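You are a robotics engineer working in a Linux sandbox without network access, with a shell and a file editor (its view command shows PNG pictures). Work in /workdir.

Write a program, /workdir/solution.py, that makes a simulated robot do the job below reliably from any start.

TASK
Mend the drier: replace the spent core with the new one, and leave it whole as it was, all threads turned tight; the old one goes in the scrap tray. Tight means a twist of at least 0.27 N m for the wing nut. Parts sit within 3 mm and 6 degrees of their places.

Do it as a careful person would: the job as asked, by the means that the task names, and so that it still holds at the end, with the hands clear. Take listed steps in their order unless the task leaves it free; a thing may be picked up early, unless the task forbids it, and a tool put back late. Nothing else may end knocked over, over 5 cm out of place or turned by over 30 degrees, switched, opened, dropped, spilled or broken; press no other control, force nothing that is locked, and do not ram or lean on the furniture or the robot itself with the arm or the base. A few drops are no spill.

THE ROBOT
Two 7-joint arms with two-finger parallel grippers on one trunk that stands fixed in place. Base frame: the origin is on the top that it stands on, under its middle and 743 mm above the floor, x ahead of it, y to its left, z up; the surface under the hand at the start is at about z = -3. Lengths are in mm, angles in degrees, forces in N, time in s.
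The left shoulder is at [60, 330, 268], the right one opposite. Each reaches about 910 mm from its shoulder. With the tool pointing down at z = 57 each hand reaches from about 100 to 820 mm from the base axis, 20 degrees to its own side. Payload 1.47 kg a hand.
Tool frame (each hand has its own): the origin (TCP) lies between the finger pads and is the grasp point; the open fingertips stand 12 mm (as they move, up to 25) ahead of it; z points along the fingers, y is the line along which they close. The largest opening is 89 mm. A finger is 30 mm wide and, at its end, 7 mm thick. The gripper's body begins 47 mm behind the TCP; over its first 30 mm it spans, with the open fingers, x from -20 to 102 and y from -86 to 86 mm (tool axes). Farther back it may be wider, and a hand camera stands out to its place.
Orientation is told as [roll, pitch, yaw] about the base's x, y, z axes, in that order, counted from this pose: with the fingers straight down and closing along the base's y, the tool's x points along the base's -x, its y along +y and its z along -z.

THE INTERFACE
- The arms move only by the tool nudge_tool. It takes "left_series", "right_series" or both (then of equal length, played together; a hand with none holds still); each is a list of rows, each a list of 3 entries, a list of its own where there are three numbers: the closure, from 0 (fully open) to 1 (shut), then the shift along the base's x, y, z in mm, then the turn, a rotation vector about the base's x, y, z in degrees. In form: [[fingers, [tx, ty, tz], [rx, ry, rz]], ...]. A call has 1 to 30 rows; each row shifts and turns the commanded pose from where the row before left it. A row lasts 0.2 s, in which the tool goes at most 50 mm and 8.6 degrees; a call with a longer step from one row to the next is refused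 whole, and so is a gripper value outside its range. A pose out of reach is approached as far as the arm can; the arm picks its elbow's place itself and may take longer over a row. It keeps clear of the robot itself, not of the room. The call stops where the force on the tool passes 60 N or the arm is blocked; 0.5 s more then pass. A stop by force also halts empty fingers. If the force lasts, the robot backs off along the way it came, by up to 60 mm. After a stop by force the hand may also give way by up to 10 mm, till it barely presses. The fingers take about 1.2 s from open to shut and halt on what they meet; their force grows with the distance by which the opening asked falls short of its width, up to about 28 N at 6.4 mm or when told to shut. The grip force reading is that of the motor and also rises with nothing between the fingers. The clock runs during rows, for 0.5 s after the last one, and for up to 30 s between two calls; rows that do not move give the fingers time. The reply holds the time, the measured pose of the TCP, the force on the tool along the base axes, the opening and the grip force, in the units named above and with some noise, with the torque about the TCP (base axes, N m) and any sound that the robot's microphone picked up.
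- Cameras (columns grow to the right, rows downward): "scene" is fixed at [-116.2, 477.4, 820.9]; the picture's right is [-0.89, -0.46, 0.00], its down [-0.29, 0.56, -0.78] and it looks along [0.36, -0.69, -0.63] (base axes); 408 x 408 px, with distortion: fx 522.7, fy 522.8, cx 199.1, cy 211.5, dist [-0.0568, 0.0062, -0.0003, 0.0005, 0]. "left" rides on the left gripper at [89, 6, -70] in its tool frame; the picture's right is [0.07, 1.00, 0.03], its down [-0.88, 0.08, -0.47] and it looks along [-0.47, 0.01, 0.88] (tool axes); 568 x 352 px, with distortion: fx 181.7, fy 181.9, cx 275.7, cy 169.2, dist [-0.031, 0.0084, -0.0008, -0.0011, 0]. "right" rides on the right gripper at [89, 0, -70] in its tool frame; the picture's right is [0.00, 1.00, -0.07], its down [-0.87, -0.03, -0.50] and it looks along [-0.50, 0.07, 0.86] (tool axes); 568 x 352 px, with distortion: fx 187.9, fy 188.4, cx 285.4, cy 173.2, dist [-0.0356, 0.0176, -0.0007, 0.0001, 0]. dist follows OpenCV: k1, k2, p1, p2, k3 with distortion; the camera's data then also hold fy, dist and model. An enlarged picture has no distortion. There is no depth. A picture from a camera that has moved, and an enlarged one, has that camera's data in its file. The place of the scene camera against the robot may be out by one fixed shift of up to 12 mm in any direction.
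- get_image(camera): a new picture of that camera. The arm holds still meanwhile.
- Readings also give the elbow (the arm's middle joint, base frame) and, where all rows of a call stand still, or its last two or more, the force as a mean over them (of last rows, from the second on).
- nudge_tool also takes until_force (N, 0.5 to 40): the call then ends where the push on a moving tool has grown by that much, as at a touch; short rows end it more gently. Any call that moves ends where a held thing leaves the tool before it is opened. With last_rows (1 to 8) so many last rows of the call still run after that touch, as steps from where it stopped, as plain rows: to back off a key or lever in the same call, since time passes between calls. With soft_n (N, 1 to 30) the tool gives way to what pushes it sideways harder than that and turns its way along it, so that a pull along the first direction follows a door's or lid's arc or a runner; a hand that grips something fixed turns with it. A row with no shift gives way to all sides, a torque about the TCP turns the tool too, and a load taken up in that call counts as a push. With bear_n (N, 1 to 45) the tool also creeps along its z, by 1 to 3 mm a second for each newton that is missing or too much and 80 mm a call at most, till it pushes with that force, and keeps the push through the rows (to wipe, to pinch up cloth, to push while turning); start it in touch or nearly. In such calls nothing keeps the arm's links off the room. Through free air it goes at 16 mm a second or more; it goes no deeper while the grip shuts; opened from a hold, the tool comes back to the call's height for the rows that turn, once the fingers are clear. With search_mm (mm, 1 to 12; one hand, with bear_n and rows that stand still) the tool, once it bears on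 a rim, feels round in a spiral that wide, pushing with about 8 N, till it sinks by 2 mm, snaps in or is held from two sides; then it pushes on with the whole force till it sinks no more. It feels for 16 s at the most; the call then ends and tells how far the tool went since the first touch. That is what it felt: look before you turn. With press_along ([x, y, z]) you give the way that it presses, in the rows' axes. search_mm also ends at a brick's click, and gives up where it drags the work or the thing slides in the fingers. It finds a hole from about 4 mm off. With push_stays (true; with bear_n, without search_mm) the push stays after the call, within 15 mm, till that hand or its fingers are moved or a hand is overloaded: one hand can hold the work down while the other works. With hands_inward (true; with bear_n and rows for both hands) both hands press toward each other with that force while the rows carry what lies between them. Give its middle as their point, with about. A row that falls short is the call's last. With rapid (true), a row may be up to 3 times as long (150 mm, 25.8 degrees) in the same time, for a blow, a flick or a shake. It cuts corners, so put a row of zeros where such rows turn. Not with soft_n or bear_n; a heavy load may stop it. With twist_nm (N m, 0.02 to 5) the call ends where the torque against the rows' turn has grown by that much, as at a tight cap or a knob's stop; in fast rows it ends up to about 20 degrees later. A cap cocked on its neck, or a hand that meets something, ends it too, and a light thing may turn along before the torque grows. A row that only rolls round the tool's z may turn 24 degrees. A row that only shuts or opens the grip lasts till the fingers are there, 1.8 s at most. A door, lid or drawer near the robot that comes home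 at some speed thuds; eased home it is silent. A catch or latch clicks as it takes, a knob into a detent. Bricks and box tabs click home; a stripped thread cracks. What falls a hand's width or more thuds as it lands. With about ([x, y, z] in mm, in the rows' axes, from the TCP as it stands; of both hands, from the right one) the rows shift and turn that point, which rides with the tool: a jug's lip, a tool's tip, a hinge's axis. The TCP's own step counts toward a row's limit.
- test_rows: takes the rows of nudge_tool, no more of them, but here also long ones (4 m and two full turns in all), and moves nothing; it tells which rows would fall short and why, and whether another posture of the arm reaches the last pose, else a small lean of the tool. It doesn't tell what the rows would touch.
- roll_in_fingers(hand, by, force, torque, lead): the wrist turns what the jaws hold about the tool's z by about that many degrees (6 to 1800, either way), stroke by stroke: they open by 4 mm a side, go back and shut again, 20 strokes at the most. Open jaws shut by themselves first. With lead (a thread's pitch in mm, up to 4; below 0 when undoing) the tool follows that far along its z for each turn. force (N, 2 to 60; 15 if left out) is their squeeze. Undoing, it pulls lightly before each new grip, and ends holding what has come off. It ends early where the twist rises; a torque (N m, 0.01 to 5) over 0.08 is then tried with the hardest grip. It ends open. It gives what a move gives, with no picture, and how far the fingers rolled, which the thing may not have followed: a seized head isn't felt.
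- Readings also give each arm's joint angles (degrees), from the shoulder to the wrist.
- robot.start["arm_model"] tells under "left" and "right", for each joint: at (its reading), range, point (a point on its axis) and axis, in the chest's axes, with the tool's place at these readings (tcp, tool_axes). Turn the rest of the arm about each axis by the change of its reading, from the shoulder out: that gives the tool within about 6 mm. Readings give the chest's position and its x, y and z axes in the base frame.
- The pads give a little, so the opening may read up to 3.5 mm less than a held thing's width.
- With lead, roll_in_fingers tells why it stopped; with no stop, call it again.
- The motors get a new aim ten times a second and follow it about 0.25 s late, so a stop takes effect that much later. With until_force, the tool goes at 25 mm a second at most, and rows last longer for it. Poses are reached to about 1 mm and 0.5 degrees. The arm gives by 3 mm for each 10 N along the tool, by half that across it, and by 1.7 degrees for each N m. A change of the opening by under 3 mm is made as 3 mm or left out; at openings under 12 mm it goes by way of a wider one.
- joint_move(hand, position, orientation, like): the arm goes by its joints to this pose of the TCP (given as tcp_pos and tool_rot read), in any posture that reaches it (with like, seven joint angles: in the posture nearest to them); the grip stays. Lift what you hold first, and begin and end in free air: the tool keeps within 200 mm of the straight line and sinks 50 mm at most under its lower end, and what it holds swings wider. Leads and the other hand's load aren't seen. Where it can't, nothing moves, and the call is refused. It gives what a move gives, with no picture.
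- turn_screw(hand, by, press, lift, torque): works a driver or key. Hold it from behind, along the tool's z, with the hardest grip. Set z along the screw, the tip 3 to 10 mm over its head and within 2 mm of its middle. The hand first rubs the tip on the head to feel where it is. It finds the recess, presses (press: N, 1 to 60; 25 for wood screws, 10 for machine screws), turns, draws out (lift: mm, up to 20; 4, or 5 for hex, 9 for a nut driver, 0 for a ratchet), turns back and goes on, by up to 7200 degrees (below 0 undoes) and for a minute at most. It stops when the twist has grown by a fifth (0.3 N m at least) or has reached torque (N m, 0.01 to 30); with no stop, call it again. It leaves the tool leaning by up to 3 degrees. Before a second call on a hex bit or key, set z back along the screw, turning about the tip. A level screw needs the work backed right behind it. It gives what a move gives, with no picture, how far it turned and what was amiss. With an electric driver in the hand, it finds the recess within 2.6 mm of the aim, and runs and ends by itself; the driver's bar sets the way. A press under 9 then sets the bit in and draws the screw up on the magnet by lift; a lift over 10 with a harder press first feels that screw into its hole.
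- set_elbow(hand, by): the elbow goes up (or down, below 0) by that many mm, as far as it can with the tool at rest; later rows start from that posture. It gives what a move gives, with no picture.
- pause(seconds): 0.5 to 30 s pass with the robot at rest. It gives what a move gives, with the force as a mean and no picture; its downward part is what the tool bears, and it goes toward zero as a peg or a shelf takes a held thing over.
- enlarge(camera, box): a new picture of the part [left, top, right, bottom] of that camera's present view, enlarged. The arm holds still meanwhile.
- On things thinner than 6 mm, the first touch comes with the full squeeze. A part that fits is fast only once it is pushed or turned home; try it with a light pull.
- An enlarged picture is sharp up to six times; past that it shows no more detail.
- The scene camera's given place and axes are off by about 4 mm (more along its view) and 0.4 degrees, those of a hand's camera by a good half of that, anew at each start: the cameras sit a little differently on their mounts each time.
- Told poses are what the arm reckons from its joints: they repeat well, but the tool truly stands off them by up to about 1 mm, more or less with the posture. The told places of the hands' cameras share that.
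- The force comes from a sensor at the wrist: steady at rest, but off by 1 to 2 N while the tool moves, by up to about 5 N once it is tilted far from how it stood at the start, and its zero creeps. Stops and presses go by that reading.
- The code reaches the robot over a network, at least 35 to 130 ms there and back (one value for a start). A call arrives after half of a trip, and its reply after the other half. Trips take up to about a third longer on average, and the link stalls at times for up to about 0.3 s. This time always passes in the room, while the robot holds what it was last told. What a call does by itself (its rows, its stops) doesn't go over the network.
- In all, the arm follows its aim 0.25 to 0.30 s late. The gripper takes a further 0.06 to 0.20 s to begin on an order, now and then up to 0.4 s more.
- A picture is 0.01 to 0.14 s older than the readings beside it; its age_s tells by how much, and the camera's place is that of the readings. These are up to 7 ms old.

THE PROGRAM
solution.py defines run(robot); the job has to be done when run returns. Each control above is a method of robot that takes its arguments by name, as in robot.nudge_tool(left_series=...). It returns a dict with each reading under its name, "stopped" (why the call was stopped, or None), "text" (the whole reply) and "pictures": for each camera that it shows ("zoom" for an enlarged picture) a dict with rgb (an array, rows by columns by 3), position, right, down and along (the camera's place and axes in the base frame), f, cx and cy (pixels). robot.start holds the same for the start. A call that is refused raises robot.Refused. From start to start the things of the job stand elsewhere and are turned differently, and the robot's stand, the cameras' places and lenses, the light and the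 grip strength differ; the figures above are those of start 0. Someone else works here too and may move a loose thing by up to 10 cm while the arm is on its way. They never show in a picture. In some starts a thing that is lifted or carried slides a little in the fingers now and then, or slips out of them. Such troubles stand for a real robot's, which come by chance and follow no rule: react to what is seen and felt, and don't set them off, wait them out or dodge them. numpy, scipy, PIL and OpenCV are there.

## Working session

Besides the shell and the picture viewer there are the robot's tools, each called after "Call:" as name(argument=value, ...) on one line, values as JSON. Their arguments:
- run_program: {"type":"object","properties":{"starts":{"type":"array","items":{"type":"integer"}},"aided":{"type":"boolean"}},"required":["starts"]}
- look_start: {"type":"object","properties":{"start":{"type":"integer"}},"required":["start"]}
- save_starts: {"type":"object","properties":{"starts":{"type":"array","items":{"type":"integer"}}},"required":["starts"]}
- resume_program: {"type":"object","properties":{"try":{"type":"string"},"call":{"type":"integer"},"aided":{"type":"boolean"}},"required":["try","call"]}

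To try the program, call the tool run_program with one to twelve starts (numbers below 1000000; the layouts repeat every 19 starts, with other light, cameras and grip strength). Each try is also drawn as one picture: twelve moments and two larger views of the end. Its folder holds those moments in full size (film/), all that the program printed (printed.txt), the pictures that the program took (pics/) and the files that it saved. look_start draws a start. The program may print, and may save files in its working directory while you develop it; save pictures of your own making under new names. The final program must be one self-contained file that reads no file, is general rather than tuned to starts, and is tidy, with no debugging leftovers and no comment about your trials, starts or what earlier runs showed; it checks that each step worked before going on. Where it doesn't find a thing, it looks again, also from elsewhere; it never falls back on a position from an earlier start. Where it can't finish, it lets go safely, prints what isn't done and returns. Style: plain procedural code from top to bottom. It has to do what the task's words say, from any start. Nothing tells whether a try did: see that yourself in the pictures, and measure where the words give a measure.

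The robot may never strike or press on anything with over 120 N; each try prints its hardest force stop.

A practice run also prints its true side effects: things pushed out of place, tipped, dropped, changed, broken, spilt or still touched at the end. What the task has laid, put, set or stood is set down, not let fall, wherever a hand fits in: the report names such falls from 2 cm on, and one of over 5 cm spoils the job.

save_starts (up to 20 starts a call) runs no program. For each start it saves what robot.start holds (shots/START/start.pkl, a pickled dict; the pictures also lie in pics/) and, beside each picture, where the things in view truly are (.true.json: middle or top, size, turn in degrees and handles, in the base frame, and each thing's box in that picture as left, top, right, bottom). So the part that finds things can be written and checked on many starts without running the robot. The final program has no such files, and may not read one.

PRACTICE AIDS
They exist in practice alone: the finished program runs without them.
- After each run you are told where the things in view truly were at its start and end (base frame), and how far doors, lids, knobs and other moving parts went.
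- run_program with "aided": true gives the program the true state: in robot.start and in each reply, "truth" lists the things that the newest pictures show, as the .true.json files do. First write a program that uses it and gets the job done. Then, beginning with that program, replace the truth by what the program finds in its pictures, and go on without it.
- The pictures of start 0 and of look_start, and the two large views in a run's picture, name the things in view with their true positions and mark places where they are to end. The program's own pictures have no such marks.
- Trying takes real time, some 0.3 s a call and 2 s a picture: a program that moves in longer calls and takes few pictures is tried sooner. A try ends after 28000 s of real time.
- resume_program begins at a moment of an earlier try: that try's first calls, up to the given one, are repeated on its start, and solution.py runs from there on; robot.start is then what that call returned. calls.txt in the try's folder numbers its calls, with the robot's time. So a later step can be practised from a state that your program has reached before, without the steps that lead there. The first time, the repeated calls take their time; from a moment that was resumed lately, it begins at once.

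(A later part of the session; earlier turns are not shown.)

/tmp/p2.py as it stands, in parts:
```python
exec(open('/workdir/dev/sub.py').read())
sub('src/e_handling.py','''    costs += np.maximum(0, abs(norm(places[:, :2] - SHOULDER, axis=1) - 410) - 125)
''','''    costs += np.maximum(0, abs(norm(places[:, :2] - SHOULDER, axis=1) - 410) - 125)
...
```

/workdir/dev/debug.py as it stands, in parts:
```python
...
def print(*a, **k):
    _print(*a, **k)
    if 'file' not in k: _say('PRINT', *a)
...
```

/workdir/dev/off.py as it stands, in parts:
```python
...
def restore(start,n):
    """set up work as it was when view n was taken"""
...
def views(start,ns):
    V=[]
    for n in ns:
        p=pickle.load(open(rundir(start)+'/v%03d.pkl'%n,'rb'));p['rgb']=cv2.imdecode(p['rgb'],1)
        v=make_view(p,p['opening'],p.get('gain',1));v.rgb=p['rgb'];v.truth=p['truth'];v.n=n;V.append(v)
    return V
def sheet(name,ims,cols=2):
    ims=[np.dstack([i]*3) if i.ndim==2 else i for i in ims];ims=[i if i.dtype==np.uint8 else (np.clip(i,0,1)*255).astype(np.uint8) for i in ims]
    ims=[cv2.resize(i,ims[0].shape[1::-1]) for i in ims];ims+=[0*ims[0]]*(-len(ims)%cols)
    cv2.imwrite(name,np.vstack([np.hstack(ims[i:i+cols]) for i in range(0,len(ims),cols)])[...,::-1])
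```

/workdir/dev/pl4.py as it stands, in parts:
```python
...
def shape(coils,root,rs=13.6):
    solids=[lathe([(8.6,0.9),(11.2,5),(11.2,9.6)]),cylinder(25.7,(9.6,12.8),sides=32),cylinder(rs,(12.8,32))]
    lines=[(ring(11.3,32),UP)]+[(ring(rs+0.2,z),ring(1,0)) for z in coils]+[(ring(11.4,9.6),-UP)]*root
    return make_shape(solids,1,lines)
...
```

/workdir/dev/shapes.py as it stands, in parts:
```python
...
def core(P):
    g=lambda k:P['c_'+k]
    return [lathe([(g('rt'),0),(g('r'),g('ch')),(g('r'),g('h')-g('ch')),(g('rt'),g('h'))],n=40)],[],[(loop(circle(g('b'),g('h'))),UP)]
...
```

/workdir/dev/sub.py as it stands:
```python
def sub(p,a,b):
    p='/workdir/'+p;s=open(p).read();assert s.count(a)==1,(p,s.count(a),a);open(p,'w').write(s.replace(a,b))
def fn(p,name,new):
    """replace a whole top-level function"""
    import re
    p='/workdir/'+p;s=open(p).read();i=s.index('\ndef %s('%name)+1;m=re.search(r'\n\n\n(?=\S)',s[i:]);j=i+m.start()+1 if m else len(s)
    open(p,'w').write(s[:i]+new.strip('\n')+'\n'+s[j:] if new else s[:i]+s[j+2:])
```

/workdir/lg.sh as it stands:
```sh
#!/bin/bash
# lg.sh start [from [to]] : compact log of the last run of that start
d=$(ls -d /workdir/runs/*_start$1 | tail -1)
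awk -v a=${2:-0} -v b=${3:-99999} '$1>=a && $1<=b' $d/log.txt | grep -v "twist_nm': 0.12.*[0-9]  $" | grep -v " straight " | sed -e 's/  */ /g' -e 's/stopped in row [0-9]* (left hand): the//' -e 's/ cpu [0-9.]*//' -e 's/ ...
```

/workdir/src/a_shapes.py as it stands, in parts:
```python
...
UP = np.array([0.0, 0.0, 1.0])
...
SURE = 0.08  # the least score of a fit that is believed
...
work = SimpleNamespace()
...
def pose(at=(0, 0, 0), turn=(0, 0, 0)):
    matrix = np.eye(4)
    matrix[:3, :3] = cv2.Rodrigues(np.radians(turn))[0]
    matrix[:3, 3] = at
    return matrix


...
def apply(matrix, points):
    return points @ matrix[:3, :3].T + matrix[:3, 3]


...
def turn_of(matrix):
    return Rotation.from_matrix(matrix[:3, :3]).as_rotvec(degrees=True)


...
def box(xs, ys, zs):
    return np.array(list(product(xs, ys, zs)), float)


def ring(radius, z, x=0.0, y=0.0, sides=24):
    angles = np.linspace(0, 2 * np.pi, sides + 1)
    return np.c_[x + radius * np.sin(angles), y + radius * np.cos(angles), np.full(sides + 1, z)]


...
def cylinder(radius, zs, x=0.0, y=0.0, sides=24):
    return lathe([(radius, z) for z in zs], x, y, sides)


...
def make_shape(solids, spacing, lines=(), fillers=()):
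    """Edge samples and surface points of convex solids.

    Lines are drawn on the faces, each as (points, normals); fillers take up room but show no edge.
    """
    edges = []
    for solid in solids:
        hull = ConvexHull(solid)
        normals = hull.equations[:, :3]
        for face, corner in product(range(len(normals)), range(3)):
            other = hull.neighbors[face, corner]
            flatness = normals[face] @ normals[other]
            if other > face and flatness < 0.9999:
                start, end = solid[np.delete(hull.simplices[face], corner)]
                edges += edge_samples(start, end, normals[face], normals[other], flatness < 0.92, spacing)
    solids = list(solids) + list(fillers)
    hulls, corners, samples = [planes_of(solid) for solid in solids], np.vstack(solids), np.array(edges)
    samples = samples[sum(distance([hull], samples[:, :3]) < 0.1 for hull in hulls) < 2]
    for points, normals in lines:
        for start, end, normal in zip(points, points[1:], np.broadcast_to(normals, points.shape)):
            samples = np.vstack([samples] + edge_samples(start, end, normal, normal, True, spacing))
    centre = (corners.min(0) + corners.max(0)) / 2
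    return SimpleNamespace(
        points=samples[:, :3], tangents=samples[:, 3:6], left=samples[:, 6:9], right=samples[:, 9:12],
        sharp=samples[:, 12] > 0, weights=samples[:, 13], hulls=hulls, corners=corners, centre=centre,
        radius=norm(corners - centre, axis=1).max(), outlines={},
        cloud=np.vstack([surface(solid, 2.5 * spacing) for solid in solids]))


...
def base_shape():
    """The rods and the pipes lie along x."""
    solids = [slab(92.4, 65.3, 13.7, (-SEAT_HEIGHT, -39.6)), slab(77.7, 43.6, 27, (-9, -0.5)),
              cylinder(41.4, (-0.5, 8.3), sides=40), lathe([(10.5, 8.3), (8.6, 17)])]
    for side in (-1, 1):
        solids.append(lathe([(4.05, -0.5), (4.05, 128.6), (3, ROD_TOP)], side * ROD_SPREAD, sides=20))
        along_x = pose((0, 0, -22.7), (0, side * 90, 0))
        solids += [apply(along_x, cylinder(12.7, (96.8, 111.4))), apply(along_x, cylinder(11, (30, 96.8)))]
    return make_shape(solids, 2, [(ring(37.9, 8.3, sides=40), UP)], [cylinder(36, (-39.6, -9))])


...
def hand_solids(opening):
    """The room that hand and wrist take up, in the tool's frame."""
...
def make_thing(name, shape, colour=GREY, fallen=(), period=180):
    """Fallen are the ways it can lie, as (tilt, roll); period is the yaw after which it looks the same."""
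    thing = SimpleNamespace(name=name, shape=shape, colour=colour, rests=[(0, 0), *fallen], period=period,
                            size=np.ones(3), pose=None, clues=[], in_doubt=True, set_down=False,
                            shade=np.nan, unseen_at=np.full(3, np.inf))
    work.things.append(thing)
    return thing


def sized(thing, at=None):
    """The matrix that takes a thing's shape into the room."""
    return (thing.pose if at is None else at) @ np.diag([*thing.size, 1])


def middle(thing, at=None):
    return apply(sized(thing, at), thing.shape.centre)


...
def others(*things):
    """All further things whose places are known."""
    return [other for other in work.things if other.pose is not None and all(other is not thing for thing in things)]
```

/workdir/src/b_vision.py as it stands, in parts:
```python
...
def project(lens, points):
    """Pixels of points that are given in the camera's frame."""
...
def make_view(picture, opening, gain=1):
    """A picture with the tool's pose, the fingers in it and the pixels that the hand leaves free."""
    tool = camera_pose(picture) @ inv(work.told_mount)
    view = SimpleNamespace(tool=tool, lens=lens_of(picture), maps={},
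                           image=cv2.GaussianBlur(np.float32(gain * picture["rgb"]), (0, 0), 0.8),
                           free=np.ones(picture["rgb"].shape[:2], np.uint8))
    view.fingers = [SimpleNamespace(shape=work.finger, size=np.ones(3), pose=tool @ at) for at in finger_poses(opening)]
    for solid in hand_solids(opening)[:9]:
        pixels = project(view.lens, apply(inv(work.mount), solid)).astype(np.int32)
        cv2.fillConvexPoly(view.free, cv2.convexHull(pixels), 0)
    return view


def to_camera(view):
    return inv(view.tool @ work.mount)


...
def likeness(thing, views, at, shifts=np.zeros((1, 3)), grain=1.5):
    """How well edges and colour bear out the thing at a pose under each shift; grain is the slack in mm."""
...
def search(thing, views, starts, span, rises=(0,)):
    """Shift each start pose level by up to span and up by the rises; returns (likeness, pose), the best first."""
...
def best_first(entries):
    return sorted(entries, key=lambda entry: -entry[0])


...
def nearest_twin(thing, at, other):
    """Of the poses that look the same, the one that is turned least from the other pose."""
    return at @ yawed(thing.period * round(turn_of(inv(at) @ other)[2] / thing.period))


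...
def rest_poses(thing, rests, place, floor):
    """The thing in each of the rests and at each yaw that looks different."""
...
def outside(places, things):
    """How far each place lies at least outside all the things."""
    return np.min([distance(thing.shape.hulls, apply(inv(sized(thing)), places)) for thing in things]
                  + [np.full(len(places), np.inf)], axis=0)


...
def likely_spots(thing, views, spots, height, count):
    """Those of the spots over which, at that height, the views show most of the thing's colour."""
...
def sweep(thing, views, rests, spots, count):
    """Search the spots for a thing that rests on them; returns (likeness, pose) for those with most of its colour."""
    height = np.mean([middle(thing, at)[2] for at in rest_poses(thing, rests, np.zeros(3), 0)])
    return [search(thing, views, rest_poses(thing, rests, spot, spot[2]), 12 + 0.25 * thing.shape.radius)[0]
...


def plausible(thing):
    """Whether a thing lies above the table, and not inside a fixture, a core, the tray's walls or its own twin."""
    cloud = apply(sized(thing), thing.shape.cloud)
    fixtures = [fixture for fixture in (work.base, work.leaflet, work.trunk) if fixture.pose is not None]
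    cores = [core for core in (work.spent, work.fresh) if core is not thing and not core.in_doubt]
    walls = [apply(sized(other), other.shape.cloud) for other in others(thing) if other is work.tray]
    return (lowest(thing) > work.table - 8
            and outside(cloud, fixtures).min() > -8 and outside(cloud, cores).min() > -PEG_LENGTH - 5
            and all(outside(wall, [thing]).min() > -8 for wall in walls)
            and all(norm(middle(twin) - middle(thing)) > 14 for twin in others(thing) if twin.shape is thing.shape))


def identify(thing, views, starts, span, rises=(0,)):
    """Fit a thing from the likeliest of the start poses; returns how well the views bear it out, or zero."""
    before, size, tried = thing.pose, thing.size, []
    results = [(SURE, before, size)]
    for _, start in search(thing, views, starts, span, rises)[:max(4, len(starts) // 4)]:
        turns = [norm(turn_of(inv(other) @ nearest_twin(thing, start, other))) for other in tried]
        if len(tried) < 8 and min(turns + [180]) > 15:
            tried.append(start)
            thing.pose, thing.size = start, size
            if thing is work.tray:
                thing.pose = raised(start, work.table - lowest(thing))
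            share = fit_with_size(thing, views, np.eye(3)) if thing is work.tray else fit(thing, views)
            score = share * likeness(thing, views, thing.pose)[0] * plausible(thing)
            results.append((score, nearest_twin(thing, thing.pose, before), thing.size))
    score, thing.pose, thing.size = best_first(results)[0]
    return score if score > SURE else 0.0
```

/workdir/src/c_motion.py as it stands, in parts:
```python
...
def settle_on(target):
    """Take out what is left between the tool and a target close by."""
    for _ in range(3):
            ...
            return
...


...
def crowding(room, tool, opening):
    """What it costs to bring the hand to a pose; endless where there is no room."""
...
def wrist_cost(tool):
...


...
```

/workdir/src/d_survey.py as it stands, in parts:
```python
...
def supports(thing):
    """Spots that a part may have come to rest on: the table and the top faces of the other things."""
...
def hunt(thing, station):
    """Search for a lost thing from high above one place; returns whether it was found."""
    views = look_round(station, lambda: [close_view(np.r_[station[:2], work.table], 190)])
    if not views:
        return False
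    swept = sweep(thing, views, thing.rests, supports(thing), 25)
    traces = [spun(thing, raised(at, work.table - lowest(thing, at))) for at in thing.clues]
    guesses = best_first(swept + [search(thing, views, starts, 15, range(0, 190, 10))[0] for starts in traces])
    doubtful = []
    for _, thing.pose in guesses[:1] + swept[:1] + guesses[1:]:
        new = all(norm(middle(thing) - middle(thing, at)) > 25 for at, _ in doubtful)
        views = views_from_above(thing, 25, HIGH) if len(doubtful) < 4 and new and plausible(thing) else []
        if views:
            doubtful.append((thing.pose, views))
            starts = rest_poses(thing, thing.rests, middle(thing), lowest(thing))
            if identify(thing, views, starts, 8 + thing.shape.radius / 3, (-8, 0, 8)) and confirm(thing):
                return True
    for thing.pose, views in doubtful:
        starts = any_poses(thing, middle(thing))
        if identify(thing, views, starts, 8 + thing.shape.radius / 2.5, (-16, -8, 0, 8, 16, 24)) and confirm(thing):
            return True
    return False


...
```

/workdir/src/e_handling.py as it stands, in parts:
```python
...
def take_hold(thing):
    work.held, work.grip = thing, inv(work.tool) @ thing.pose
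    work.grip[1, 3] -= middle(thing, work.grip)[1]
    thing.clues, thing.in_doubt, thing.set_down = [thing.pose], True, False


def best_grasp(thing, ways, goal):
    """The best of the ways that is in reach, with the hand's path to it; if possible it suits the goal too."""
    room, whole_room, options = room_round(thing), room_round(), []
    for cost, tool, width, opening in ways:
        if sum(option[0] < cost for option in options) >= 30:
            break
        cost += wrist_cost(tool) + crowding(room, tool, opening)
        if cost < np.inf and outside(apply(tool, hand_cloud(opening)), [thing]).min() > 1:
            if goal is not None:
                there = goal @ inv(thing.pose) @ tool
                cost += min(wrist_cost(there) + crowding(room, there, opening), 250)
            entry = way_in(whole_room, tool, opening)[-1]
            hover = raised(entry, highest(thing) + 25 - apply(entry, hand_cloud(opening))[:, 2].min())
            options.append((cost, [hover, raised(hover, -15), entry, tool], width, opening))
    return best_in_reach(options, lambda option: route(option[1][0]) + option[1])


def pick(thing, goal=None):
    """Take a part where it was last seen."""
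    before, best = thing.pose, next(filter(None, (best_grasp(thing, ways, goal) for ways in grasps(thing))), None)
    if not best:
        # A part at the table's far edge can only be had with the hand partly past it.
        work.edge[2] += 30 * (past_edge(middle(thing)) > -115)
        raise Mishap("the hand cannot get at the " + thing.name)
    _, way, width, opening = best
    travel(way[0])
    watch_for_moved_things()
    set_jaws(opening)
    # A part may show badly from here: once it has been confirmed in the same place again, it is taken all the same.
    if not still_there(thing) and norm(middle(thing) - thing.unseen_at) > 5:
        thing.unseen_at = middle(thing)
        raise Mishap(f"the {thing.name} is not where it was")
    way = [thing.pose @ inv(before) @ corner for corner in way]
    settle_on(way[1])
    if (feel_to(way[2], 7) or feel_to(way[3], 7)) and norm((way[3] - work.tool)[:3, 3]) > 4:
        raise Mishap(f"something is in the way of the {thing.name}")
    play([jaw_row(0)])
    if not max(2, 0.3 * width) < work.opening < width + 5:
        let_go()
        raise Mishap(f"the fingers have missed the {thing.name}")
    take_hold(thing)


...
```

View /tmp/a.png

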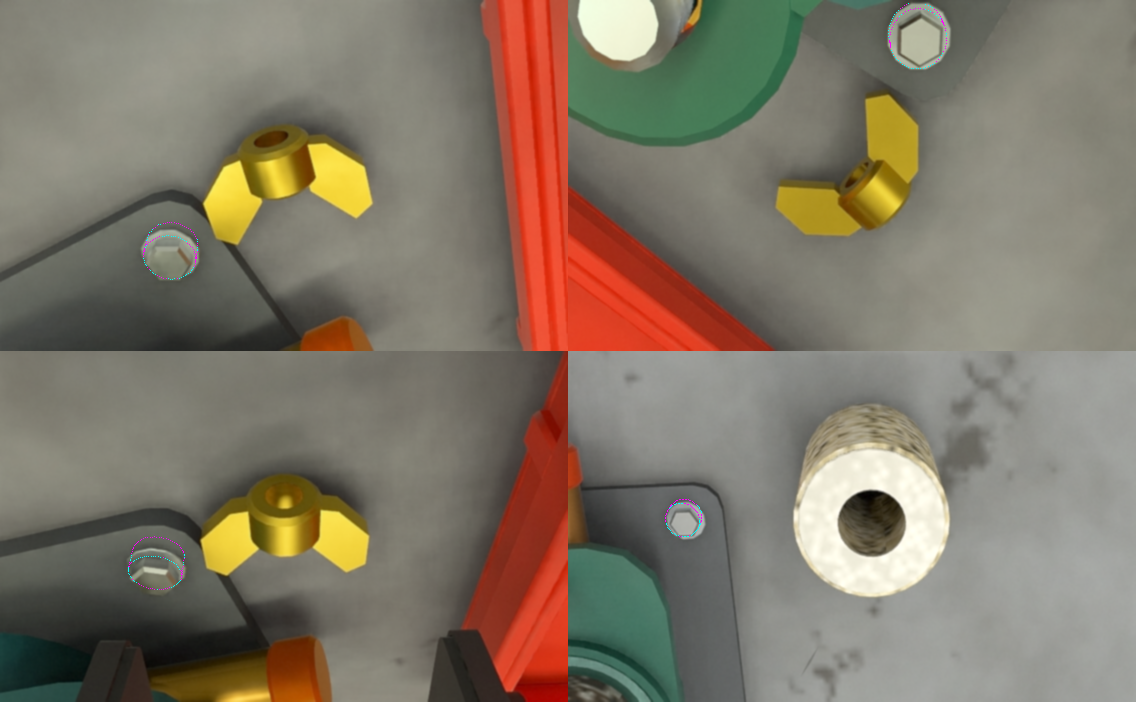

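```bash
cd /workdir && cat > /tmp/e.py <<'E'
exec(open('dev/sub.py').read())
sub('src/a_shapes.py','''    return make_shape(solids, 2, [(ring(37.9, 8.3, sides=40), UP)], [cylinder(36, (-39.6, -9))])''',
'''    bolts = [cylinder(7, (-39.6, -32.5), x, y, 12) for x, y in product((-78, 78), (-49.2, 49.2))]
    return make_shape(solids, 2, [(ring(37.9, 8.3, sides=40), UP)], [cylinder(36, (-39.6, -9))] + bolts)''')
sub('src/a_shapes.py','''shade=np.nan, unseen_at=np.full(3, np.inf))''','''shade=np.nan, unseen_at=np.full(3, np.inf), failed_grasps=[])''')
sub('src/b_vision.py','''            score = share * likeness(thing, views, thing.pose)[0] * plausible(thing)
            results.append((score, nearest_twin(thing, thing.pose, before), thing.size))
''','''            score = share * likeness(thing, views, thing.pose)[0]
            if plausible(thing) and not (thing is work.plate and bare_core(score)):
                results.append((score, nearest_twin(thing, thing.pose, before), thing.size))
''')
sub('src/b_vision.py','''def identify(thing,''','''def bare_core(score):
    """Whether what fits the spring plate with that score is rather the end of a core, which looks much like it."""
    cores = [core for core in (work.spent, work.fresh) if core.pose is not None]
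    return outside(middle(work.plate)[None], cores)[0] < (0 if score > 1.7 * SURE else 20)


def identify(thing,''')
sub('src/e_handling.py','''        cost += wrist_cost(tool) + crowding(room, tool, opening)
''','''        cost += wrist_cost(tool) + crowding(room, tool, opening)
        for failed in thing.failed_grasps:
            cost += 900 * np.exp(-norm((tool - failed)[:3, 3]) / 15 - norm(turn_of(tool @ inv(failed))) / 20)
''')
sub('src/e_handling.py','''    settle_on(way[1])
    if (feel_to''','''    settle_on(way[1])
    thing.failed_grasps.append(way[3])
    if (feel_to''')
sub('src/e_handling.py','''    thing.clues, thing.in_doubt, thing.set_down = [thing.pose], True, False
''','''    thing.clues, thing.failed_grasps, thing.in_doubt, thing.set_down = [thing.pose], [], True, False
''')
E
python3 /tmp/e.py; sed -i 's/failed_grasps/tried_grasps/g; s/for failed in thing/for tried in thing/; s/(tool - failed)/(tool - tried)/; s/inv(failed)/inv(tried)/' src/*.py; grep -n "tried" src/e_handling.py src/a_shapes.py; cat dev/p2.py | head -40; W=220 ./lg.sh 5 640 1500 2>/dev/null | head; awk '$1>=644' runs/035_start5/log.txt | grep -v straight | sed 's/  */ /g' | cut -c1-190 | head -50
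```

```text
src/e_handling.py:90:    thing.clues, thing.tried_grasps, thing.in_doubt, thing.set_down = [thing.pose], [], True, False
src/e_handling.py:100:        for tried in thing.tried_grasps:
src/e_handling.py:101:            cost += 900 * np.exp(-norm((tool - tried)[:3, 3]) / 15 - norm(turn_of(tool @ inv(tried))) / 20)
src/e_handling.py:129:    thing.tried_grasps.append(way[3])
src/e_handling.py:477:        # The second nut draws the shell down further, so the first one is tried again, and all is looked at once more.
src/a_shapes.py:300:                            shade=np.nan, unseen_at=np.full(3, np.inf), tried_grasps=[])
exec(open('/workdir/dev/off.py').read())
in_reach=lambda c:True
let_go=lambda:None
def lower_onto(thing,goals,stops,exact):
    room, options = room_round(thing), []
    for cost, goal in goals:
        tool = goal @ inv(work.grip)
        tool = raised(tool, np.clip(work.table + 0.1 - hand_level(tool, work.opening + 14), 0, 14))
        options.append((cost + crowding(room, tool, work.opening + 14) + wrist_cost(tool), goal, tool))
    c,thing.pose,tool=min(options,key=lambda o:o[0]);work.wrist=wrist_at(tool);work.tool=tool;work.held=None
    print('   laid cost %.0f'%c,desc(thing),'lean',lean_of(tool)[:2])
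def show(s,n,name):
    restore(s,n);t=getattr(work,name)
    print(s,n,desc(t))
    for i in range(4):
        t0=time.time()
        b=next(filter(None,(best_grasp(t,w,None) for w in grasps(t))),None)
        if not b: print('  none');return
        tool=b[1][-1];print('  cost %.0f'%b[0],tool[:3,3],'yaw %.0f lean'%yaw_of(tool),lean_of(tool)[:2],'w %.1f open %.1f'%b[2:],'grip',middle(t,inv(tool)@t.pose),'cpu %.1f'%(time.time()-t0))
        work.wrist=wrist_at(tool);work.tool=tool;work.opening=b[2]-1;take_hold(t)
        if held_from_above(t): return
        set_aside(t)
        if tilt_of(t.pose)<21: return
show('022_start5',128,'shell')
for n in 75,107,140,146: show('022_start11',n,'plate')
 644.6 DROP ('shell', 1, 'across', 0.3) [392.8 16.8 262.4]
 653.5 PRINT Mishap: the shell has slipped.
 658.7 MOVED scrap tray [[304.0, 218.0, 9.0]] [291.0, 251.0, 9.0] -77.0 0
 703.9 identify -> 0.0 shell [181.5 127.6 26.8] foot 26.8 yaw 80.0 tilt 90.0 | true [264, 116, 27] foot -25.0 yaw -98.0 tilt 90 v89-90 q 0.33 l 0.09 c435 cpu 2.3
 712.9 identify -> 0.0 shell [293.2 47.8 68.7] foot 68.7 yaw 90.0 tilt 90.0 | true [264, 116, 27] foot -25.0 yaw -98.0 tilt 90 v91-92 q 0.22 l 0.04 c441 cpu 3.1
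 726.6 identify -> 0.0 shell [260.3 -72.5 68.7] foot 68.7 yaw -30.0 tilt 90.0 | true [264, 116, 27] foot -25.0 yaw -98.0 tilt 90 v93-94 q 0.37 l 0.05 c448 cpu 3.0
 737.4 identify -> 0.0 shell [280.5 -35.3 68.7] foot 68.7 yaw 0.0 tilt 90.0 | true [264, 116, 27] foot -25.0 yaw -98.0 tilt 90 v95-96 q 0.37 l 0.06 c454 cpu 2.8
 737.4 identify -> 0.0 shell [181.5 127.6 26.8] foot 26.8 yaw 80.0 tilt 90.0 | true [264, 116, 27] foot -25.0 yaw -98.0 tilt 90 v89-90 q 0.34 l 0.09 c454 cpu 37.3
 737.4 identify -> 0.0 shell [293.2 47.8 68.7] foot 68.7 yaw 90.0 tilt 90.0 | true [264, 116, 27] foot -25.0 yaw -98.0 tilt 90 v91-92 q 0.30 l 0.06 c454 cpu 38.4
 737.4 identify -> 0.0 shell [260.3 -72.5 68.7] foot 68.7 yaw -30.0 tilt 90.0 | true [264, 116, 27] foot -25.0 yaw -98.0 tilt 90 v93-94 q 0.42 l 0.08 c454 cpu 43.0
 737.4 identify -> 0.0 shell [280.5 -35.3 68.7] foot 68.7 yaw 0.0 tilt 90.0 | true [264, 116, 27] foot -25.0 yaw -98.0 tilt 90 v95-96 q 0.42 l 0.12 c454 cpu 44.3
 737.4 hunt -> False shell [280.5 -35.3 68.7] foot 68.7 yaw 0.0 tilt 90.0 | true [264, 116, 27] foot -25.0 yaw -98.0 tilt 90 v85-96 c454 cpu 218.2
 813.5 identify -> 0.0 shell [271.5 -35.9 65.7] foot -8.9 yaw 113.7 tilt 0.1 | true [264, 116, 27] foot -25.0 yaw -98.0 tilt 90 v101-102 q 0.32 l 0.08 c470 cpu 3.2
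 822.5 identify -> 0.0 shell [181.5 128.4 26.9] foot 26.9 yaw 80.0 tilt 90.0 | true [264, 116, 27] foot -25.0 yaw -98.0 tilt 90 v103-104 q 0.33 l 0.07 c476 cpu 2.4
 831.0 identify -> 0.0 shell [282.6 -36.5 107.4] foot 32.9 yaw 70.0 tilt 0.0 | true [264, 116, 27] foot -25.0 yaw -98.0 tilt 90 v105-106 q 0.37 l 0.08 c482 cpu 3.3
 840.3 identify -> 0.0 shell [282.8 41.2 68.7] foot 68.7 yaw -100.0 tilt 90.0 | true [264, 116, 27] foot -25.0 yaw -98.0 tilt 90 v107-108 q 0.20 l 0.04 c488 cpu 2.2
 840.3 identify -> 0.0 shell [271.5 -35.9 65.7] foot -8.9 yaw 113.7 tilt 0.1 | true [264, 116, 27] foot -25.0 yaw -98.0 tilt 90 v101-102 q 0.38 l 0.11 c488 cpu 40.9
 840.3 identify -> 0.0 shell [181.5 128.4 26.9] foot 26.9 yaw 80.0 tilt 90.0 | true [264, 116, 27] foot -25.0 yaw -98.0 tilt 90 v103-104 q 0.33 l 0.06 c488 cpu 42.9
 840.3 identify -> 0.0 shell [282.6 -36.5 107.4] foot 32.9 yaw 70.0 tilt 0.0 | true [264, 116, 27] foot -25.0 yaw -98.0 tilt 90 v105-106 q 0.42 l 0.11 c488 cpu 42.5
 840.3 identify -> 0.0 shell [282.8 41.2 68.7] foot 68.7 yaw -100.0 tilt 90.0 | true [264, 116, 27] foot -25.0 yaw -98.0 tilt 90 v107-108 q 0.28 l 0.06 c488 cpu 53.6
 840.3 hunt -> False shell [282.8 41.2 68.7] foot 68.7 yaw -100.0 tilt 90.0 | true [264, 116, 27] foot -25.0 yaw -98.0 tilt 90 v97-108 c488 cpu 233.6
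 913.8 identify -> 0.0 shell [268.7 -57.2 107.4] foot 32.9 yaw 130.0 tilt 0.0 | true [264, 116, 27] foot -25.0 yaw -98.0 tilt 90 v113-114 q 0.37 l 0.06 c504 cpu 4.1
 925.1 identify -> 0.0 shell [259.8 102.4 51.1] foot 51.1 yaw -100.0 tilt 90.0 | true [264, 116, 27] foot -25.0 yaw -98.0 tilt 90 v115-116 q 0.84 l 0.28 c510 cpu 4.1
 935.8 identify -> 0.0 shell [184. 141.9 26.9] foot 26.9 yaw 80.0 tilt 90.0 | true [264, 116, 27] foot -25.0 yaw -98.0 tilt 90 v117-118 q 0.23 l 0.05 c517 cpu 4.0
 945.9 identify -> 0.0 shell [277. -35.9 75.7] foot 1.1 yaw 103.7 tilt 0.1 | true [264, 116, 27] foot -25.0 yaw -98.0 tilt 90 v119-120 q 0.38 l 0.10 c523 cpu 3.9
 945.9 identify -> 0.0 shell [268.7 -57.2 107.4] foot 32.9 yaw 130.0 tilt 0.0 | true [264, 116, 27] foot -25.0 yaw -98.0 tilt 90 v113-114 q 0.32 l 0.08 c523 cpu 61.6
 945.9 identify -> 0.0 shell [259.8 102.4 51.1] foot 51.1 yaw -100.0 tilt 90.0 | true [264, 116, 27] foot -25.0 yaw -98.0 tilt 90 v115-116 q 0.61 l 0.19 c523 cpu 58.5
 945.9 identify -> 0.0 shell [184. 141.9 26.9] foot 26.9 yaw 80.0 tilt 90.0 | true [264, 116, 27] foot -25.0 yaw -98.0 tilt 90 v117-118 q 0.23 l 0.05 c523 cpu 56.1
 945.9 identify -> 0.0 shell [277. -35.9 75.7] foot 1.1 yaw 103.7 tilt 0.1 | true [264, 116, 27] foot -25.0 yaw -98.0 tilt 90 v119-120 q 0.39 l 0.12 c523 cpu 58.6
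 945.9 hunt -> False shell [277. -35.9 75.7] foot 1.1 yaw 103.7 tilt 0.1 | true [264, 116, 27] foot -25.0 yaw -98.0 tilt 90 v109-120 c523 cpu 309.6
1022.7 identify -> 0.0 shell [180.6 129.7 26.8] foot 26.8 yaw 80.0 tilt 90.0 | true [264, 116, 27] foot -25.0 yaw -98.0 tilt 90 v125-126 q 0.35 l 0.10 c539 cpu 4.2
1032.7 identify -> 0.0 shell [277. -35.9 65.7] foot -8.9 yaw -96.3 tilt 0.1 | true [264, 116, 27] foot -25.0 yaw -98.0 tilt 90 v127-128 q 0.34 l 0.08 c545 cpu 4.1
1042.6 identify -> 0.0 shell [280.5 59.3 68.7] foot 68.7 yaw -20.0 tilt 90.0 | true [264, 116, 27] foot -25.0 yaw -98.0 tilt 90 v129-130 q 0.32 l 0.08 c551 cpu 4.1
1053.5 identify -> 0.0 shell [235.9 -51.8 68.7] foot 68.7 yaw -60.0 tilt 90.0 | true [264, 116, 27] foot -25.0 yaw -98.0 tilt 90 v131-132 q 0.35 l 0.06 c557 cpu 3.8
1053.5 identify -> 0.0 shell [180.6 129.7 26.8] foot 26.8 yaw 80.0 tilt 90.0 | true [264, 116, 27] foot -25.0 yaw -98.0 tilt 90 v125-126 q 0.35 l 0.10 c557 cpu 60.0
1053.5 identify -> 0.0 shell [277. -35.9 65.7] foot -8.9 yaw -96.3 tilt 0.1 | true [264, 116, 27] foot -25.0 yaw -98.0 tilt 90 v127-128 q 0.39 l 0.11 c557 cpu 59.5
1053.5 identify -> 0.0 shell [280.5 59.3 68.7] foot 68.7 yaw -20.0 tilt 90.0 | true [264, 116, 27] foot -25.0 yaw -98.0 tilt 90 v129-130 q 0.27 l 0.07 c557 cpu 53.2
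1053.5 identify -> 0.0 shell [235.9 -51.8 68.7] foot 68.7 yaw -60.0 tilt 90.0 | true [264, 116, 27] foot -25.0 yaw -98.0 tilt 90 v131-132 q 0.40 l 0.14 c557 cpu 53.7
1053.5 hunt -> False shell [235.9 -51.8 68.7] foot 68.7 yaw -60.0 tilt 90.0 | true [264, 116, 27] foot -25.0 yaw -98.0 tilt 90 v121-132 c557 cpu 298.6
1053.5 x left hand would fall short: row 3, 4, 5, 6, 7, 8, 9, 10 (row 3: the arm is stretched; short by 31.0 mm and 11.0 degrees; no clear 
1053.5 hunt -> False shell ? c558 cpu 0.1
1129.0 identify -> 0.0 shell [181.5 131.4 26.8] foot 26.8 yaw 80.0 tilt 90.0 | true [264, 116, 27] foot -25.0 yaw -98.0 tilt 90 v137-138 q 0.35 l 0.09 c574 cpu 3.9
1140.9 identify -> 0.0 shell [248.2 65.4 68.7] foot 68.7 yaw -10.0 tilt 90.0 | true [264, 116, 27] foot -25.0 yaw -98.0 tilt 90 v139-140 q 0.27 l 0.05 c581 cpu 4.1
1150.8 identify -> 0.0 shell [298.6 66.3 68.7] foot 68.7 yaw 0.0 tilt 90.0 | true [264, 116, 27] foot -25.0 yaw -98.0 tilt 90 v141-142 q 0.31 l 0.05 c587 cpu 4.4
1160.9 identify -> 0.0 shell [274.1 -31.8 68.7] foot 68.7 yaw -0.0 tilt 90.0 | true [264, 116, 27] foot -25.0 yaw -98.0 tilt 90 v143-144 q 0.36 l 0.05 c593 cpu 4.1
1160.9 identify -> 0.0 shell [181.5 131.4 26.8] foot 26.8 yaw 80.0 tilt 90.0 | true [264, 116, 27] foot -25.0 yaw -98.0 tilt 90 v137-138 q 0.34 l 0.09 c593 cpu 56.0
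1160.9 identify -> 0.0 shell [248.2 65.4 68.7] foot 68.7 yaw -10.0 tilt 90.0 | true [264, 116, 27] foot -25.0 yaw -98.0 tilt 90 v139-140 q 0.32 l 0.07 c593 cpu 57.2
1160.9 identify -> 0.0 shell [298.6 66.3 68.7] foot 68.7 yaw 0.0 tilt 90.0 | true [264, 116, 27] foot -25.0 yaw -98.0 tilt 90 v141-142 q 0.29 l 0.07 c593 cpu 51.0
1160.9 identify -> 0.0 shell [274.1 -31.8 68.7] foot 68.7 yaw -0.0 tilt 90.0 | true [264, 116, 27] foot -25.0 yaw -98.0 tilt 90 v143-144 q 0.48 l 0.13 c593 cpu 60.4
1160.9 hunt -> False shell [274.1 -31.8 68.7] foot 68.7 yaw -0.0 tilt 90.0 | true [264, 116, 27] foot -25.0 yaw -98.0 tilt 90 v133-144 c593 cpu 296.1
```

```bash
cd /workdir && cat > /tmp/e.py <<'E'
exec(open('dev/sub.py').read())
sub('src/b_vision.py','''    cores = [core for core in (work.spent, work.fresh) if core is not thing and not core.in_doubt]
    walls = [apply(sized(other), other.shape.cloud) for other in others(thing) if other is work.tray]
''','''    certain = [other for other in others(thing) if not other.in_doubt]
    cores = [other for other in certain if other.shape is work.fresh.shape]
    walls = [apply(sized(other), other.shape.cloud) for other in certain if other is work.tray]
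''')
E
python3 /tmp/e.py; cat > dev/hb.py <<'E'
exec(open('dev/off.py').read())
import re
H=[]
for f in sorted(glob.glob('runs/0[23]*/log.txt')):
    cnt={}
    for l in open(f):
        m=re.search(r'hunt -> (\S+) (.+?) \[(.*?)\].*true \[(.*?)\] foot \S+ yaw \S+ tilt (\S+) v(\d+)-(\d+)',l)
        if m:
            k=(m[2],m[4]);cnt[k]=cnt.get(k,0)+1
            if cnt[k]<=3: H.append((f.split('/')[1],int(m[6]),m[2],np.array(m[4].split(','),float),int(m[5]),m[1]))
def sweep2(thing,views,rests,spots,count,k):
    height = np.mean([middle(thing, at)[2] for at in rest_poses(thing, rests, np.zeros(3), 0)])
    return [search(thing, views, rest_poses(thing, rests, spot, spot[2]), 12 + k * thing.shape.radius)[0]
            for spot in likely_spots(thing, views, spots, height, count)]
if __name__=='__main__':
  for run,n,name,true,tilt,ok in H[int(sys.argv[1])::2]:
    restore(run,n+3);V=views(run,range(n,n+4))
    if work.edge is None: work.edge=np.array([1,0,640.])
    t=[t for t in work.things if t.name==name and t.pose is None]
    if not t: continue
    t=t[0];out=[]
    for k in (0.25,0.4):
        t0=time.time();S=best_first(sweep2(t,V,t.rests,supports(t),25,k))
        r=[i for i,(s,a) in enumerate(S) if norm((middle(t,a)-true)[:2])<22]
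        out.append('rank %s %.3f top %.3f (%.0fs)'%(r[0] if r else '-',S[r[0]][0] if r else 0,S[0][0] if S else 0,time.time()-t0))
    print(run,n,name,true,tilt,ok,*out,sep=' | ',flush=True)
E
python3 dev/hb.py 0 > /tmp/0.txt 2>&1 & python3 dev/hb.py 1 > /tmp/1.txt 2>&1; wait; sort /tmp/0.txt /tmp/1.txt
```

```text
Still running in the background as job /tmp/bash_jobs.1000/870d3fcf7cdc (pid 11573).
```

```bash
cd /workdir; sort /tmp/0.txt /tmp/1.txt; pgrep -fa hb.py
```

```text
020_start1 | 102 | spent core | [342. 102.  28.] | 90 | True | rank 0 0.256 top 0.256 (12s) | rank 0 0.267 top 0.267 (19s)
020_start1 | 136 | spring plate | [279. -19.  14.] | 0 | True | rank 0 0.433 top 0.433 (33s) | rank 0 0.433 top 0.433 (43s)
020_start1 | 144 | wing nut | [260. -89.   6.] | 90 | True | rank 0 0.268 top 0.268 (51s) | rank 0 0.268 top 0.268 (70s)
020_start1 | 32 | new core | [ 45. -98.  39.] | 0 | True | rank 0 0.346 top 0.346 (12s) | rank 0 0.346 top 0.346 (20s)
020_start1 | 40 | wing nut | [306. -33.   6.] | 90 | True | rank 1 0.243 top 0.251 (51s) | rank 1 0.243 top 0.251 (71s)
020_start12 | 105 | spring plate | [222.  46.  84.] | 0 | False | rank 19 0.090 top 0.263 (32s) | rank 18 0.101 top 0.263 (43s)
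020_start12 | 126 | spent core | [221.  46.  36.] | 0 | True | rank 0 0.101 top 0.101 (12s) | rank 5 0.101 top 0.435 (19s)
020_start12 | 163 | new core | [492. 114.  36.] | 0 | True | rank 0 0.441 top 0.441 (12s) | rank 0 0.443 top 0.443 (20s)
020_start12 | 212 | new core | [493.  36.  21.] | 90 | True | rank 0 0.361 top 0.361 (12s) | rank 0 0.363 top 0.363 (20s)
020_start12 | 239 | spent core | [436. 267.  25.] | 90 | True | rank 0 0.282 top 0.282 (12s) | rank 1 0.282 top 0.317 (20s)
020_start12 | 267 | shell | [190. 131.  49.] | 70 | False | rank 1 0.089 top 0.091 (54s) | rank 1 0.089 top 0.091 (78s)
020_start12 | 277 | shell | [190. 131.  49.] | 70 | False | rank 1 0.089 top 0.089 (54s) | rank 2 0.095 top 0.096 (76s)
020_start12 | 287 | shell | [190. 131.  49.] | 70 | False | rank 0 0.135 top 0.135 (50s) | rank 1 0.135 top 0.135 (73s)
020_start12 | 57 | spring plate | [326.   8. 123.] | 0 | True | rank 0 0.356 top 0.356 (31s) | rank 0 0.356 top 0.356 (43s)
020_start12 | 82 | spring plate | [222.  46.  84.] | 0 | False | rank 16 0.106 top 0.266 (31s) | rank 18 0.106 top 0.266 (44s)
020_start12 | 92 | spring plate | [222.  46.  84.] | 0 | False | rank 16 0.103 top 0.249 (32s) | rank 17 0.103 top 0.249 (44s)
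020_start14 | 107 | spring plate | [454.  -9.  20.] | 119 | False | rank - 0.000 top 0.218 (32s) | rank - 0.000 top 0.218 (43s)
020_start14 | 117 | spring plate | [454.  -9.  20.] | 119 | False | rank - 0.000 top 0.202 (33s) | rank - 0.000 top 0.202 (43s)
020_start14 | 127 | spring plate | [454.  -9.  20.] | 119 | False | rank - 0.000 top 0.221 (32s) | rank - 0.000 top 0.221 (46s)
020_start14 | 40 | wing nut | [196.   0.   9.] | 0 | True | rank 0 0.277 top 0.277 (51s) | rank 0 0.286 top 0.286 (71s)
020_start14 | 85 | shell | [448. -10.  31.] | 90 | True | rank 0 0.275 top 0.275 (52s) | rank 0 0.275 top 0.275 (77s)
020_start15 | 138 | wing nut | [328. -43. 178.] | 0 | True | rank 0 0.210 top 0.210 (52s) | rank 0 0.210 top 0.210 (69s)
020_start15 | 74 | new core | [ 257. -221.   40.] | 0 | True | rank 0 0.352 top 0.352 (10s) | rank 0 0.352 top 0.352 (17s)
020_start16 | 116 | shell | [488.  39.  65.] | 0 | True | rank - 0.000 top 0.168 (54s) | rank - 0.000 top 0.168 (78s)
020_start16 | 66 | spring plate | [444. -50.  10.] | 0 | True | rank 0 0.480 top 0.480 (32s) | rank 0 0.480 top 0.480 (45s)
020_start16 | 75 | spent core | [ 424. -142.   19.] | 90 | True | rank 0 0.120 top 0.120 (12s) | rank 2 0.132 top 0.184 (20s)
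020_start17 | 124 | wing nut | [145.  54.   8.] | 0 | True | rank - 0.000 top 0.230 (52s) | rank - 0.000 top 0.230 (72s)
020_start17 | 58 | spring plate | [395. -75.  12.] | 0 | True | rank 0 0.450 top 0.450 (34s) | rank 0 0.450 top 0.450 (45s)
```

```bash
cd /workdir; kill -- -$(cat /tmp/bash_jobs.1000/870d3fcf7cdc/pid); cat > dev/hb2.py <<'E'
__name__='x';exec(open('dev/hb.py').read())
ims=[]
for run,n,name,true,tilt,ok in H:
    if run not in sys.argv[1:] or name not in('shell','spring plate'): continue
    restore(run,n+3);V=views(run,range(n,n+4))
    t=[t for t in work.things if t.name==name][0];t.pose=None
    height = np.mean([middle(t, at)[2] for at in rest_poses(t, t.rests, np.zeros(3), 0)])
    sp=np.array(likely_spots(t,V,supports(t),height,25));d=norm((sp-true)[:,:2],axis=1)
    S=sweep(t,V,t.rests,supports(t),25)
    print(run,n,name,true,ok,'nearest spot',d.argmin(),sp[d.argmin()],'%.0f'%d.min(),'%.3f'%S[d.argmin()][0],middle(t,S[d.argmin()][1]),'\n    ',[('%.3f'%s,list(map(int,middle(t,a)))) for s,a in best_first(S)[:6]],flush=True)
    if not ims: ims=[v.rgb for v in V]
sheet('/tmp/%s.png'%sys.argv[1],ims,2)
E
python3 dev/hb2.py 035_start5 035_start12 > /tmp/0.txt 2>&1 & python3 dev/hb2.py 035_start4 022_start20 > /tmp/1.txt 2>&1; wait; cat /tmp/0.txt /tmp/1.txt
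```

```text
035_start12 57 spring plate [ 73. -57.  15.] False nearest spot 13 [ 72.  -64.   -3.4] 7 0.136 [ 74.  -58.   15.9] 
     [('0.281', [416, -368, 15]), ('0.244', [478, -114, 15]), ('0.239', [466, -212, 15]), ('0.235', [454, -186, 15]), ('0.225', [482, -100, 15]), ('0.223', [422, -356, 15])]
035_start12 69 spring plate [ 73. -57.  15.] True nearest spot 11 [ 72.  -64.   -3.4] 7 0.141 [ 74.  -58.   15.9] 
     [('0.259', [466, -212, 15]), ('0.242', [466, -146, 15]), ('0.235', [480, -110, 15]), ('0.231', [468, -204, 15]), ('0.221', [440, 13, 89]), ('0.220', [484, -100, 15])]
035_start12 99 spring plate [ 73. -57.  15.] True nearest spot 14 [216.  -48.   -3.4] 143 0.108 [196. -46.  13.] 
     [('0.232', [444, 15, 89]), ('0.227', [446, 16, 89]), ('0.215', [444, 15, 89]), ('0.170', [466, -210, 15]), ('0.151', [456, -236, 15]), ('0.136', [466, -212, 15])]
035_start12 174 shell [184.  44.  64.] True nearest spot 0 [176.   48.   -3.4] 9 0.199 [186.9  42.5  66.4] 
     [('0.226', [185, 42, 66]), ('0.199', [186, 42, 66]), ('0.077', [174, 49, 66]), ('0.057', [253, 48, 33]), ('0.056', [313, 5, 105]), ('0.053', [181, 30, 66])]
035_start5 85 shell [264. 116.  27.] False nearest spot 4 [274.9 146.4  -4.1] 32 0.196 [263.9 119.   31.7] 
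     [('0.230', [262, 114, 26]), ('0.196', [263, 119, 31]), ('0.155', [261, 110, 26]), ('0.097', [257, 102, 26]), ('0.066', [273, 117, 26]), ('0.064', [262, 137, 26])]
035_start5 97 shell [264. 116.  27.] False nearest spot 0 [232. 112.  -9.] 32 0.216 [259.4 117.5  26.8] 
     [('0.216', [259, 117, 26]), ('0.183', [263, 119, 26]), ('0.104', [254, 121, 26]), ('0.098', [265, 107, 51]), ('0.081', [181, 128, 26]), ('0.076', [284, 120, 26])]
035_start5 109 shell [264. 116.  27.] False nearest spot 2 [240. 112.  -9.] 24 0.171 [261.9 117.5  26.9] 
     [('0.179', [262, 121, 26]), ('0.171', [261, 117, 26]), ('0.170', [263, 119, 26]), ('0.110', [256, 96, 26]), ('0.101', [259, 107, 51]), ('0.084', [184, 141, 26])]
022_start20 99 spring plate [514.  95.  14.] True nearest spot 1 [520.   88.   -1.9] 9 0.438 [514.   94.   13.1] 
     [('0.448', [514, 94, 13]), ('0.438', [514, 94, 13]), ('0.317', [510, 100, 15]), ('0.230', [82, 248, 18]), ('0.192', [112, 314, 15]), ('0.181', [220, -38, 18])]
022_start20 123 spring plate [359.  43.  21.] False nearest spot 0 [360.   40.   -1.9] 3 0.121 [358.   44.   18.4] 
     [('0.188', [104, 298, 15]), ('0.173', [64, 266, 18]), ('0.154', [173, -73, 137]), ('0.151', [76, -252, 18]), ('0.150', [332, -130, 18]), ('0.145', [179, -73, 62])]
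022_start20 137 spring plate [359.  43.  21.] False nearest spot 0 [363.3  41.2   1.8] 5 0.123 [363.3  39.2  16.8] 
     [('0.186', [171, -75, 139]), ('0.181', [171, -75, 139]), ('0.169', [88, -250, 18]), ('0.160', [38, -12, 18]), ('0.148', [60, 276, 15]), ('0.135', [40, 4, 18])]
022_start20 151 spring plate [359.  43.  21.] False nearest spot 17 [360.   48.   -1.9] 5 0.095 [364.   42.   13.1] 
     [('0.202', [166, -76, 137]), ('0.197', [82, -270, 18]), ('0.189', [169, -79, 139]), ('0.188', [167, -77, 137]), ('0.182', [76, -270, 18]), ('0.174', [338, -292, 18])]
035_start4 59 spring plate [  47. -108.   11.] True nearest spot 11 [  48.  -112.    -9.8] 4 0.131 [  46.  -110.    10.5] 
     [('0.283', [466, -212, 10]), ('0.274', [78, -246, 10]), ('0.262', [468, -198, 10]), ('0.258', [84, -249, 10]), ('0.217', [470, -172, 10]), ('0.179', [116, -249, 10])]
035_start4 105 spring plate [  47. -108.   11.] False nearest spot 4 [288.   24.   -9.8] 275 0.109 [298.   22.    7.4] 
     [('0.225', [116, 249, 10]), ('0.149', [347, -34, 54]), ('0.116', [524, -132, 10]), ('0.109', [298, 22, 7]), ('0.097', [487, 199, 44]), ('0.096', [362, 58, 10])]
035_start4 117 spring plate [  47. -108.   11.] False nearest spot 10 [  48.  -112.    -9.8] 4 0.142 [  46.  -110.    10.5] 
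     [('0.232', [470, -182, 10]), ('0.218', [116, -251, 10]), ('0.212', [116, -247, 10]), ('0.210', [468, -204, 10]), ('0.204', [484, -268, 10]), ('0.192', [474, -154, 10])]
```

View /tmp/035_start5.png

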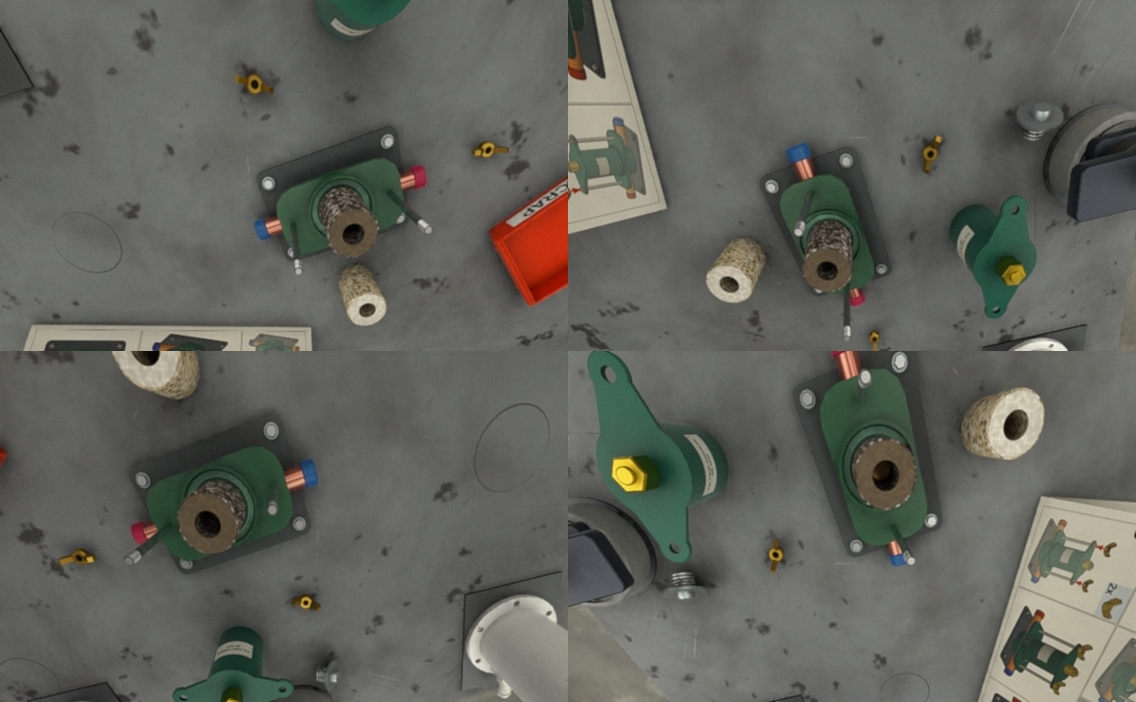

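```bash
cd /workdir; cat > /tmp/e.py <<'E'
exec(open('dev/sub.py').read())
sub('src/a_shapes.py','''hulls=hulls, corners=corners, centre=centre,
        radius=''','''solids=solids, hulls=hulls, corners=corners,
        centre=centre, radius=''')
sub('src/b_vision.py','''    for solid in hand_solids(opening)[:9]:
        pixels = project(view.lens, apply(inv(work.mount), solid)).astype(np.int32)
        cv2.fillConvexPoly(view.free, cv2.convexHull(pixels), 0)
    return view
''','''    mask_out(view, tool, hand_solids(opening)[:9])
    return view


def mask_out(view, matrix, solids):
    """Leave the pixels of these solids out of searches."""
    for solid in solids:
        pixels = project(view.lens, apply(to_camera(view) @ matrix, solid)).astype(np.int32)
        cv2.fillConvexPoly(view.free, cv2.convexHull(pixels), 0)
''')
sub('src/d_survey.py','''        return False
    swept =''','''        return False
    for view, clutter in product(views, (work.leaflet, work.trunk)):
        if clutter.pose is not None:
            mask_out(view, sized(clutter), clutter.shape.solids)
    swept =''')
E
python3 /tmp/e.py; cat > /tmp/a.py <<'E'
exec(open('dev/off.py').read())
ims=[]
for run,n in (('035_start12',57),('035_start4',117)):
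    restore(run,n+3);V=views(run,range(n,n+4))
    for v in V:
        for c in work.leaflet,work.trunk: mask_out(v,sized(c),c.shape.solids)
        mask_out(v,pose(),[box([-5,125],[y-65,y+65],[-3,0]) for y in(-330,330)])
        im=v.rgb.copy();im[v.free==0,0]//=2;ims.append(im)
sheet('/tmp/a.png',ims,2)
E
python3 /tmp/a.py
```

```text
(no output)
```

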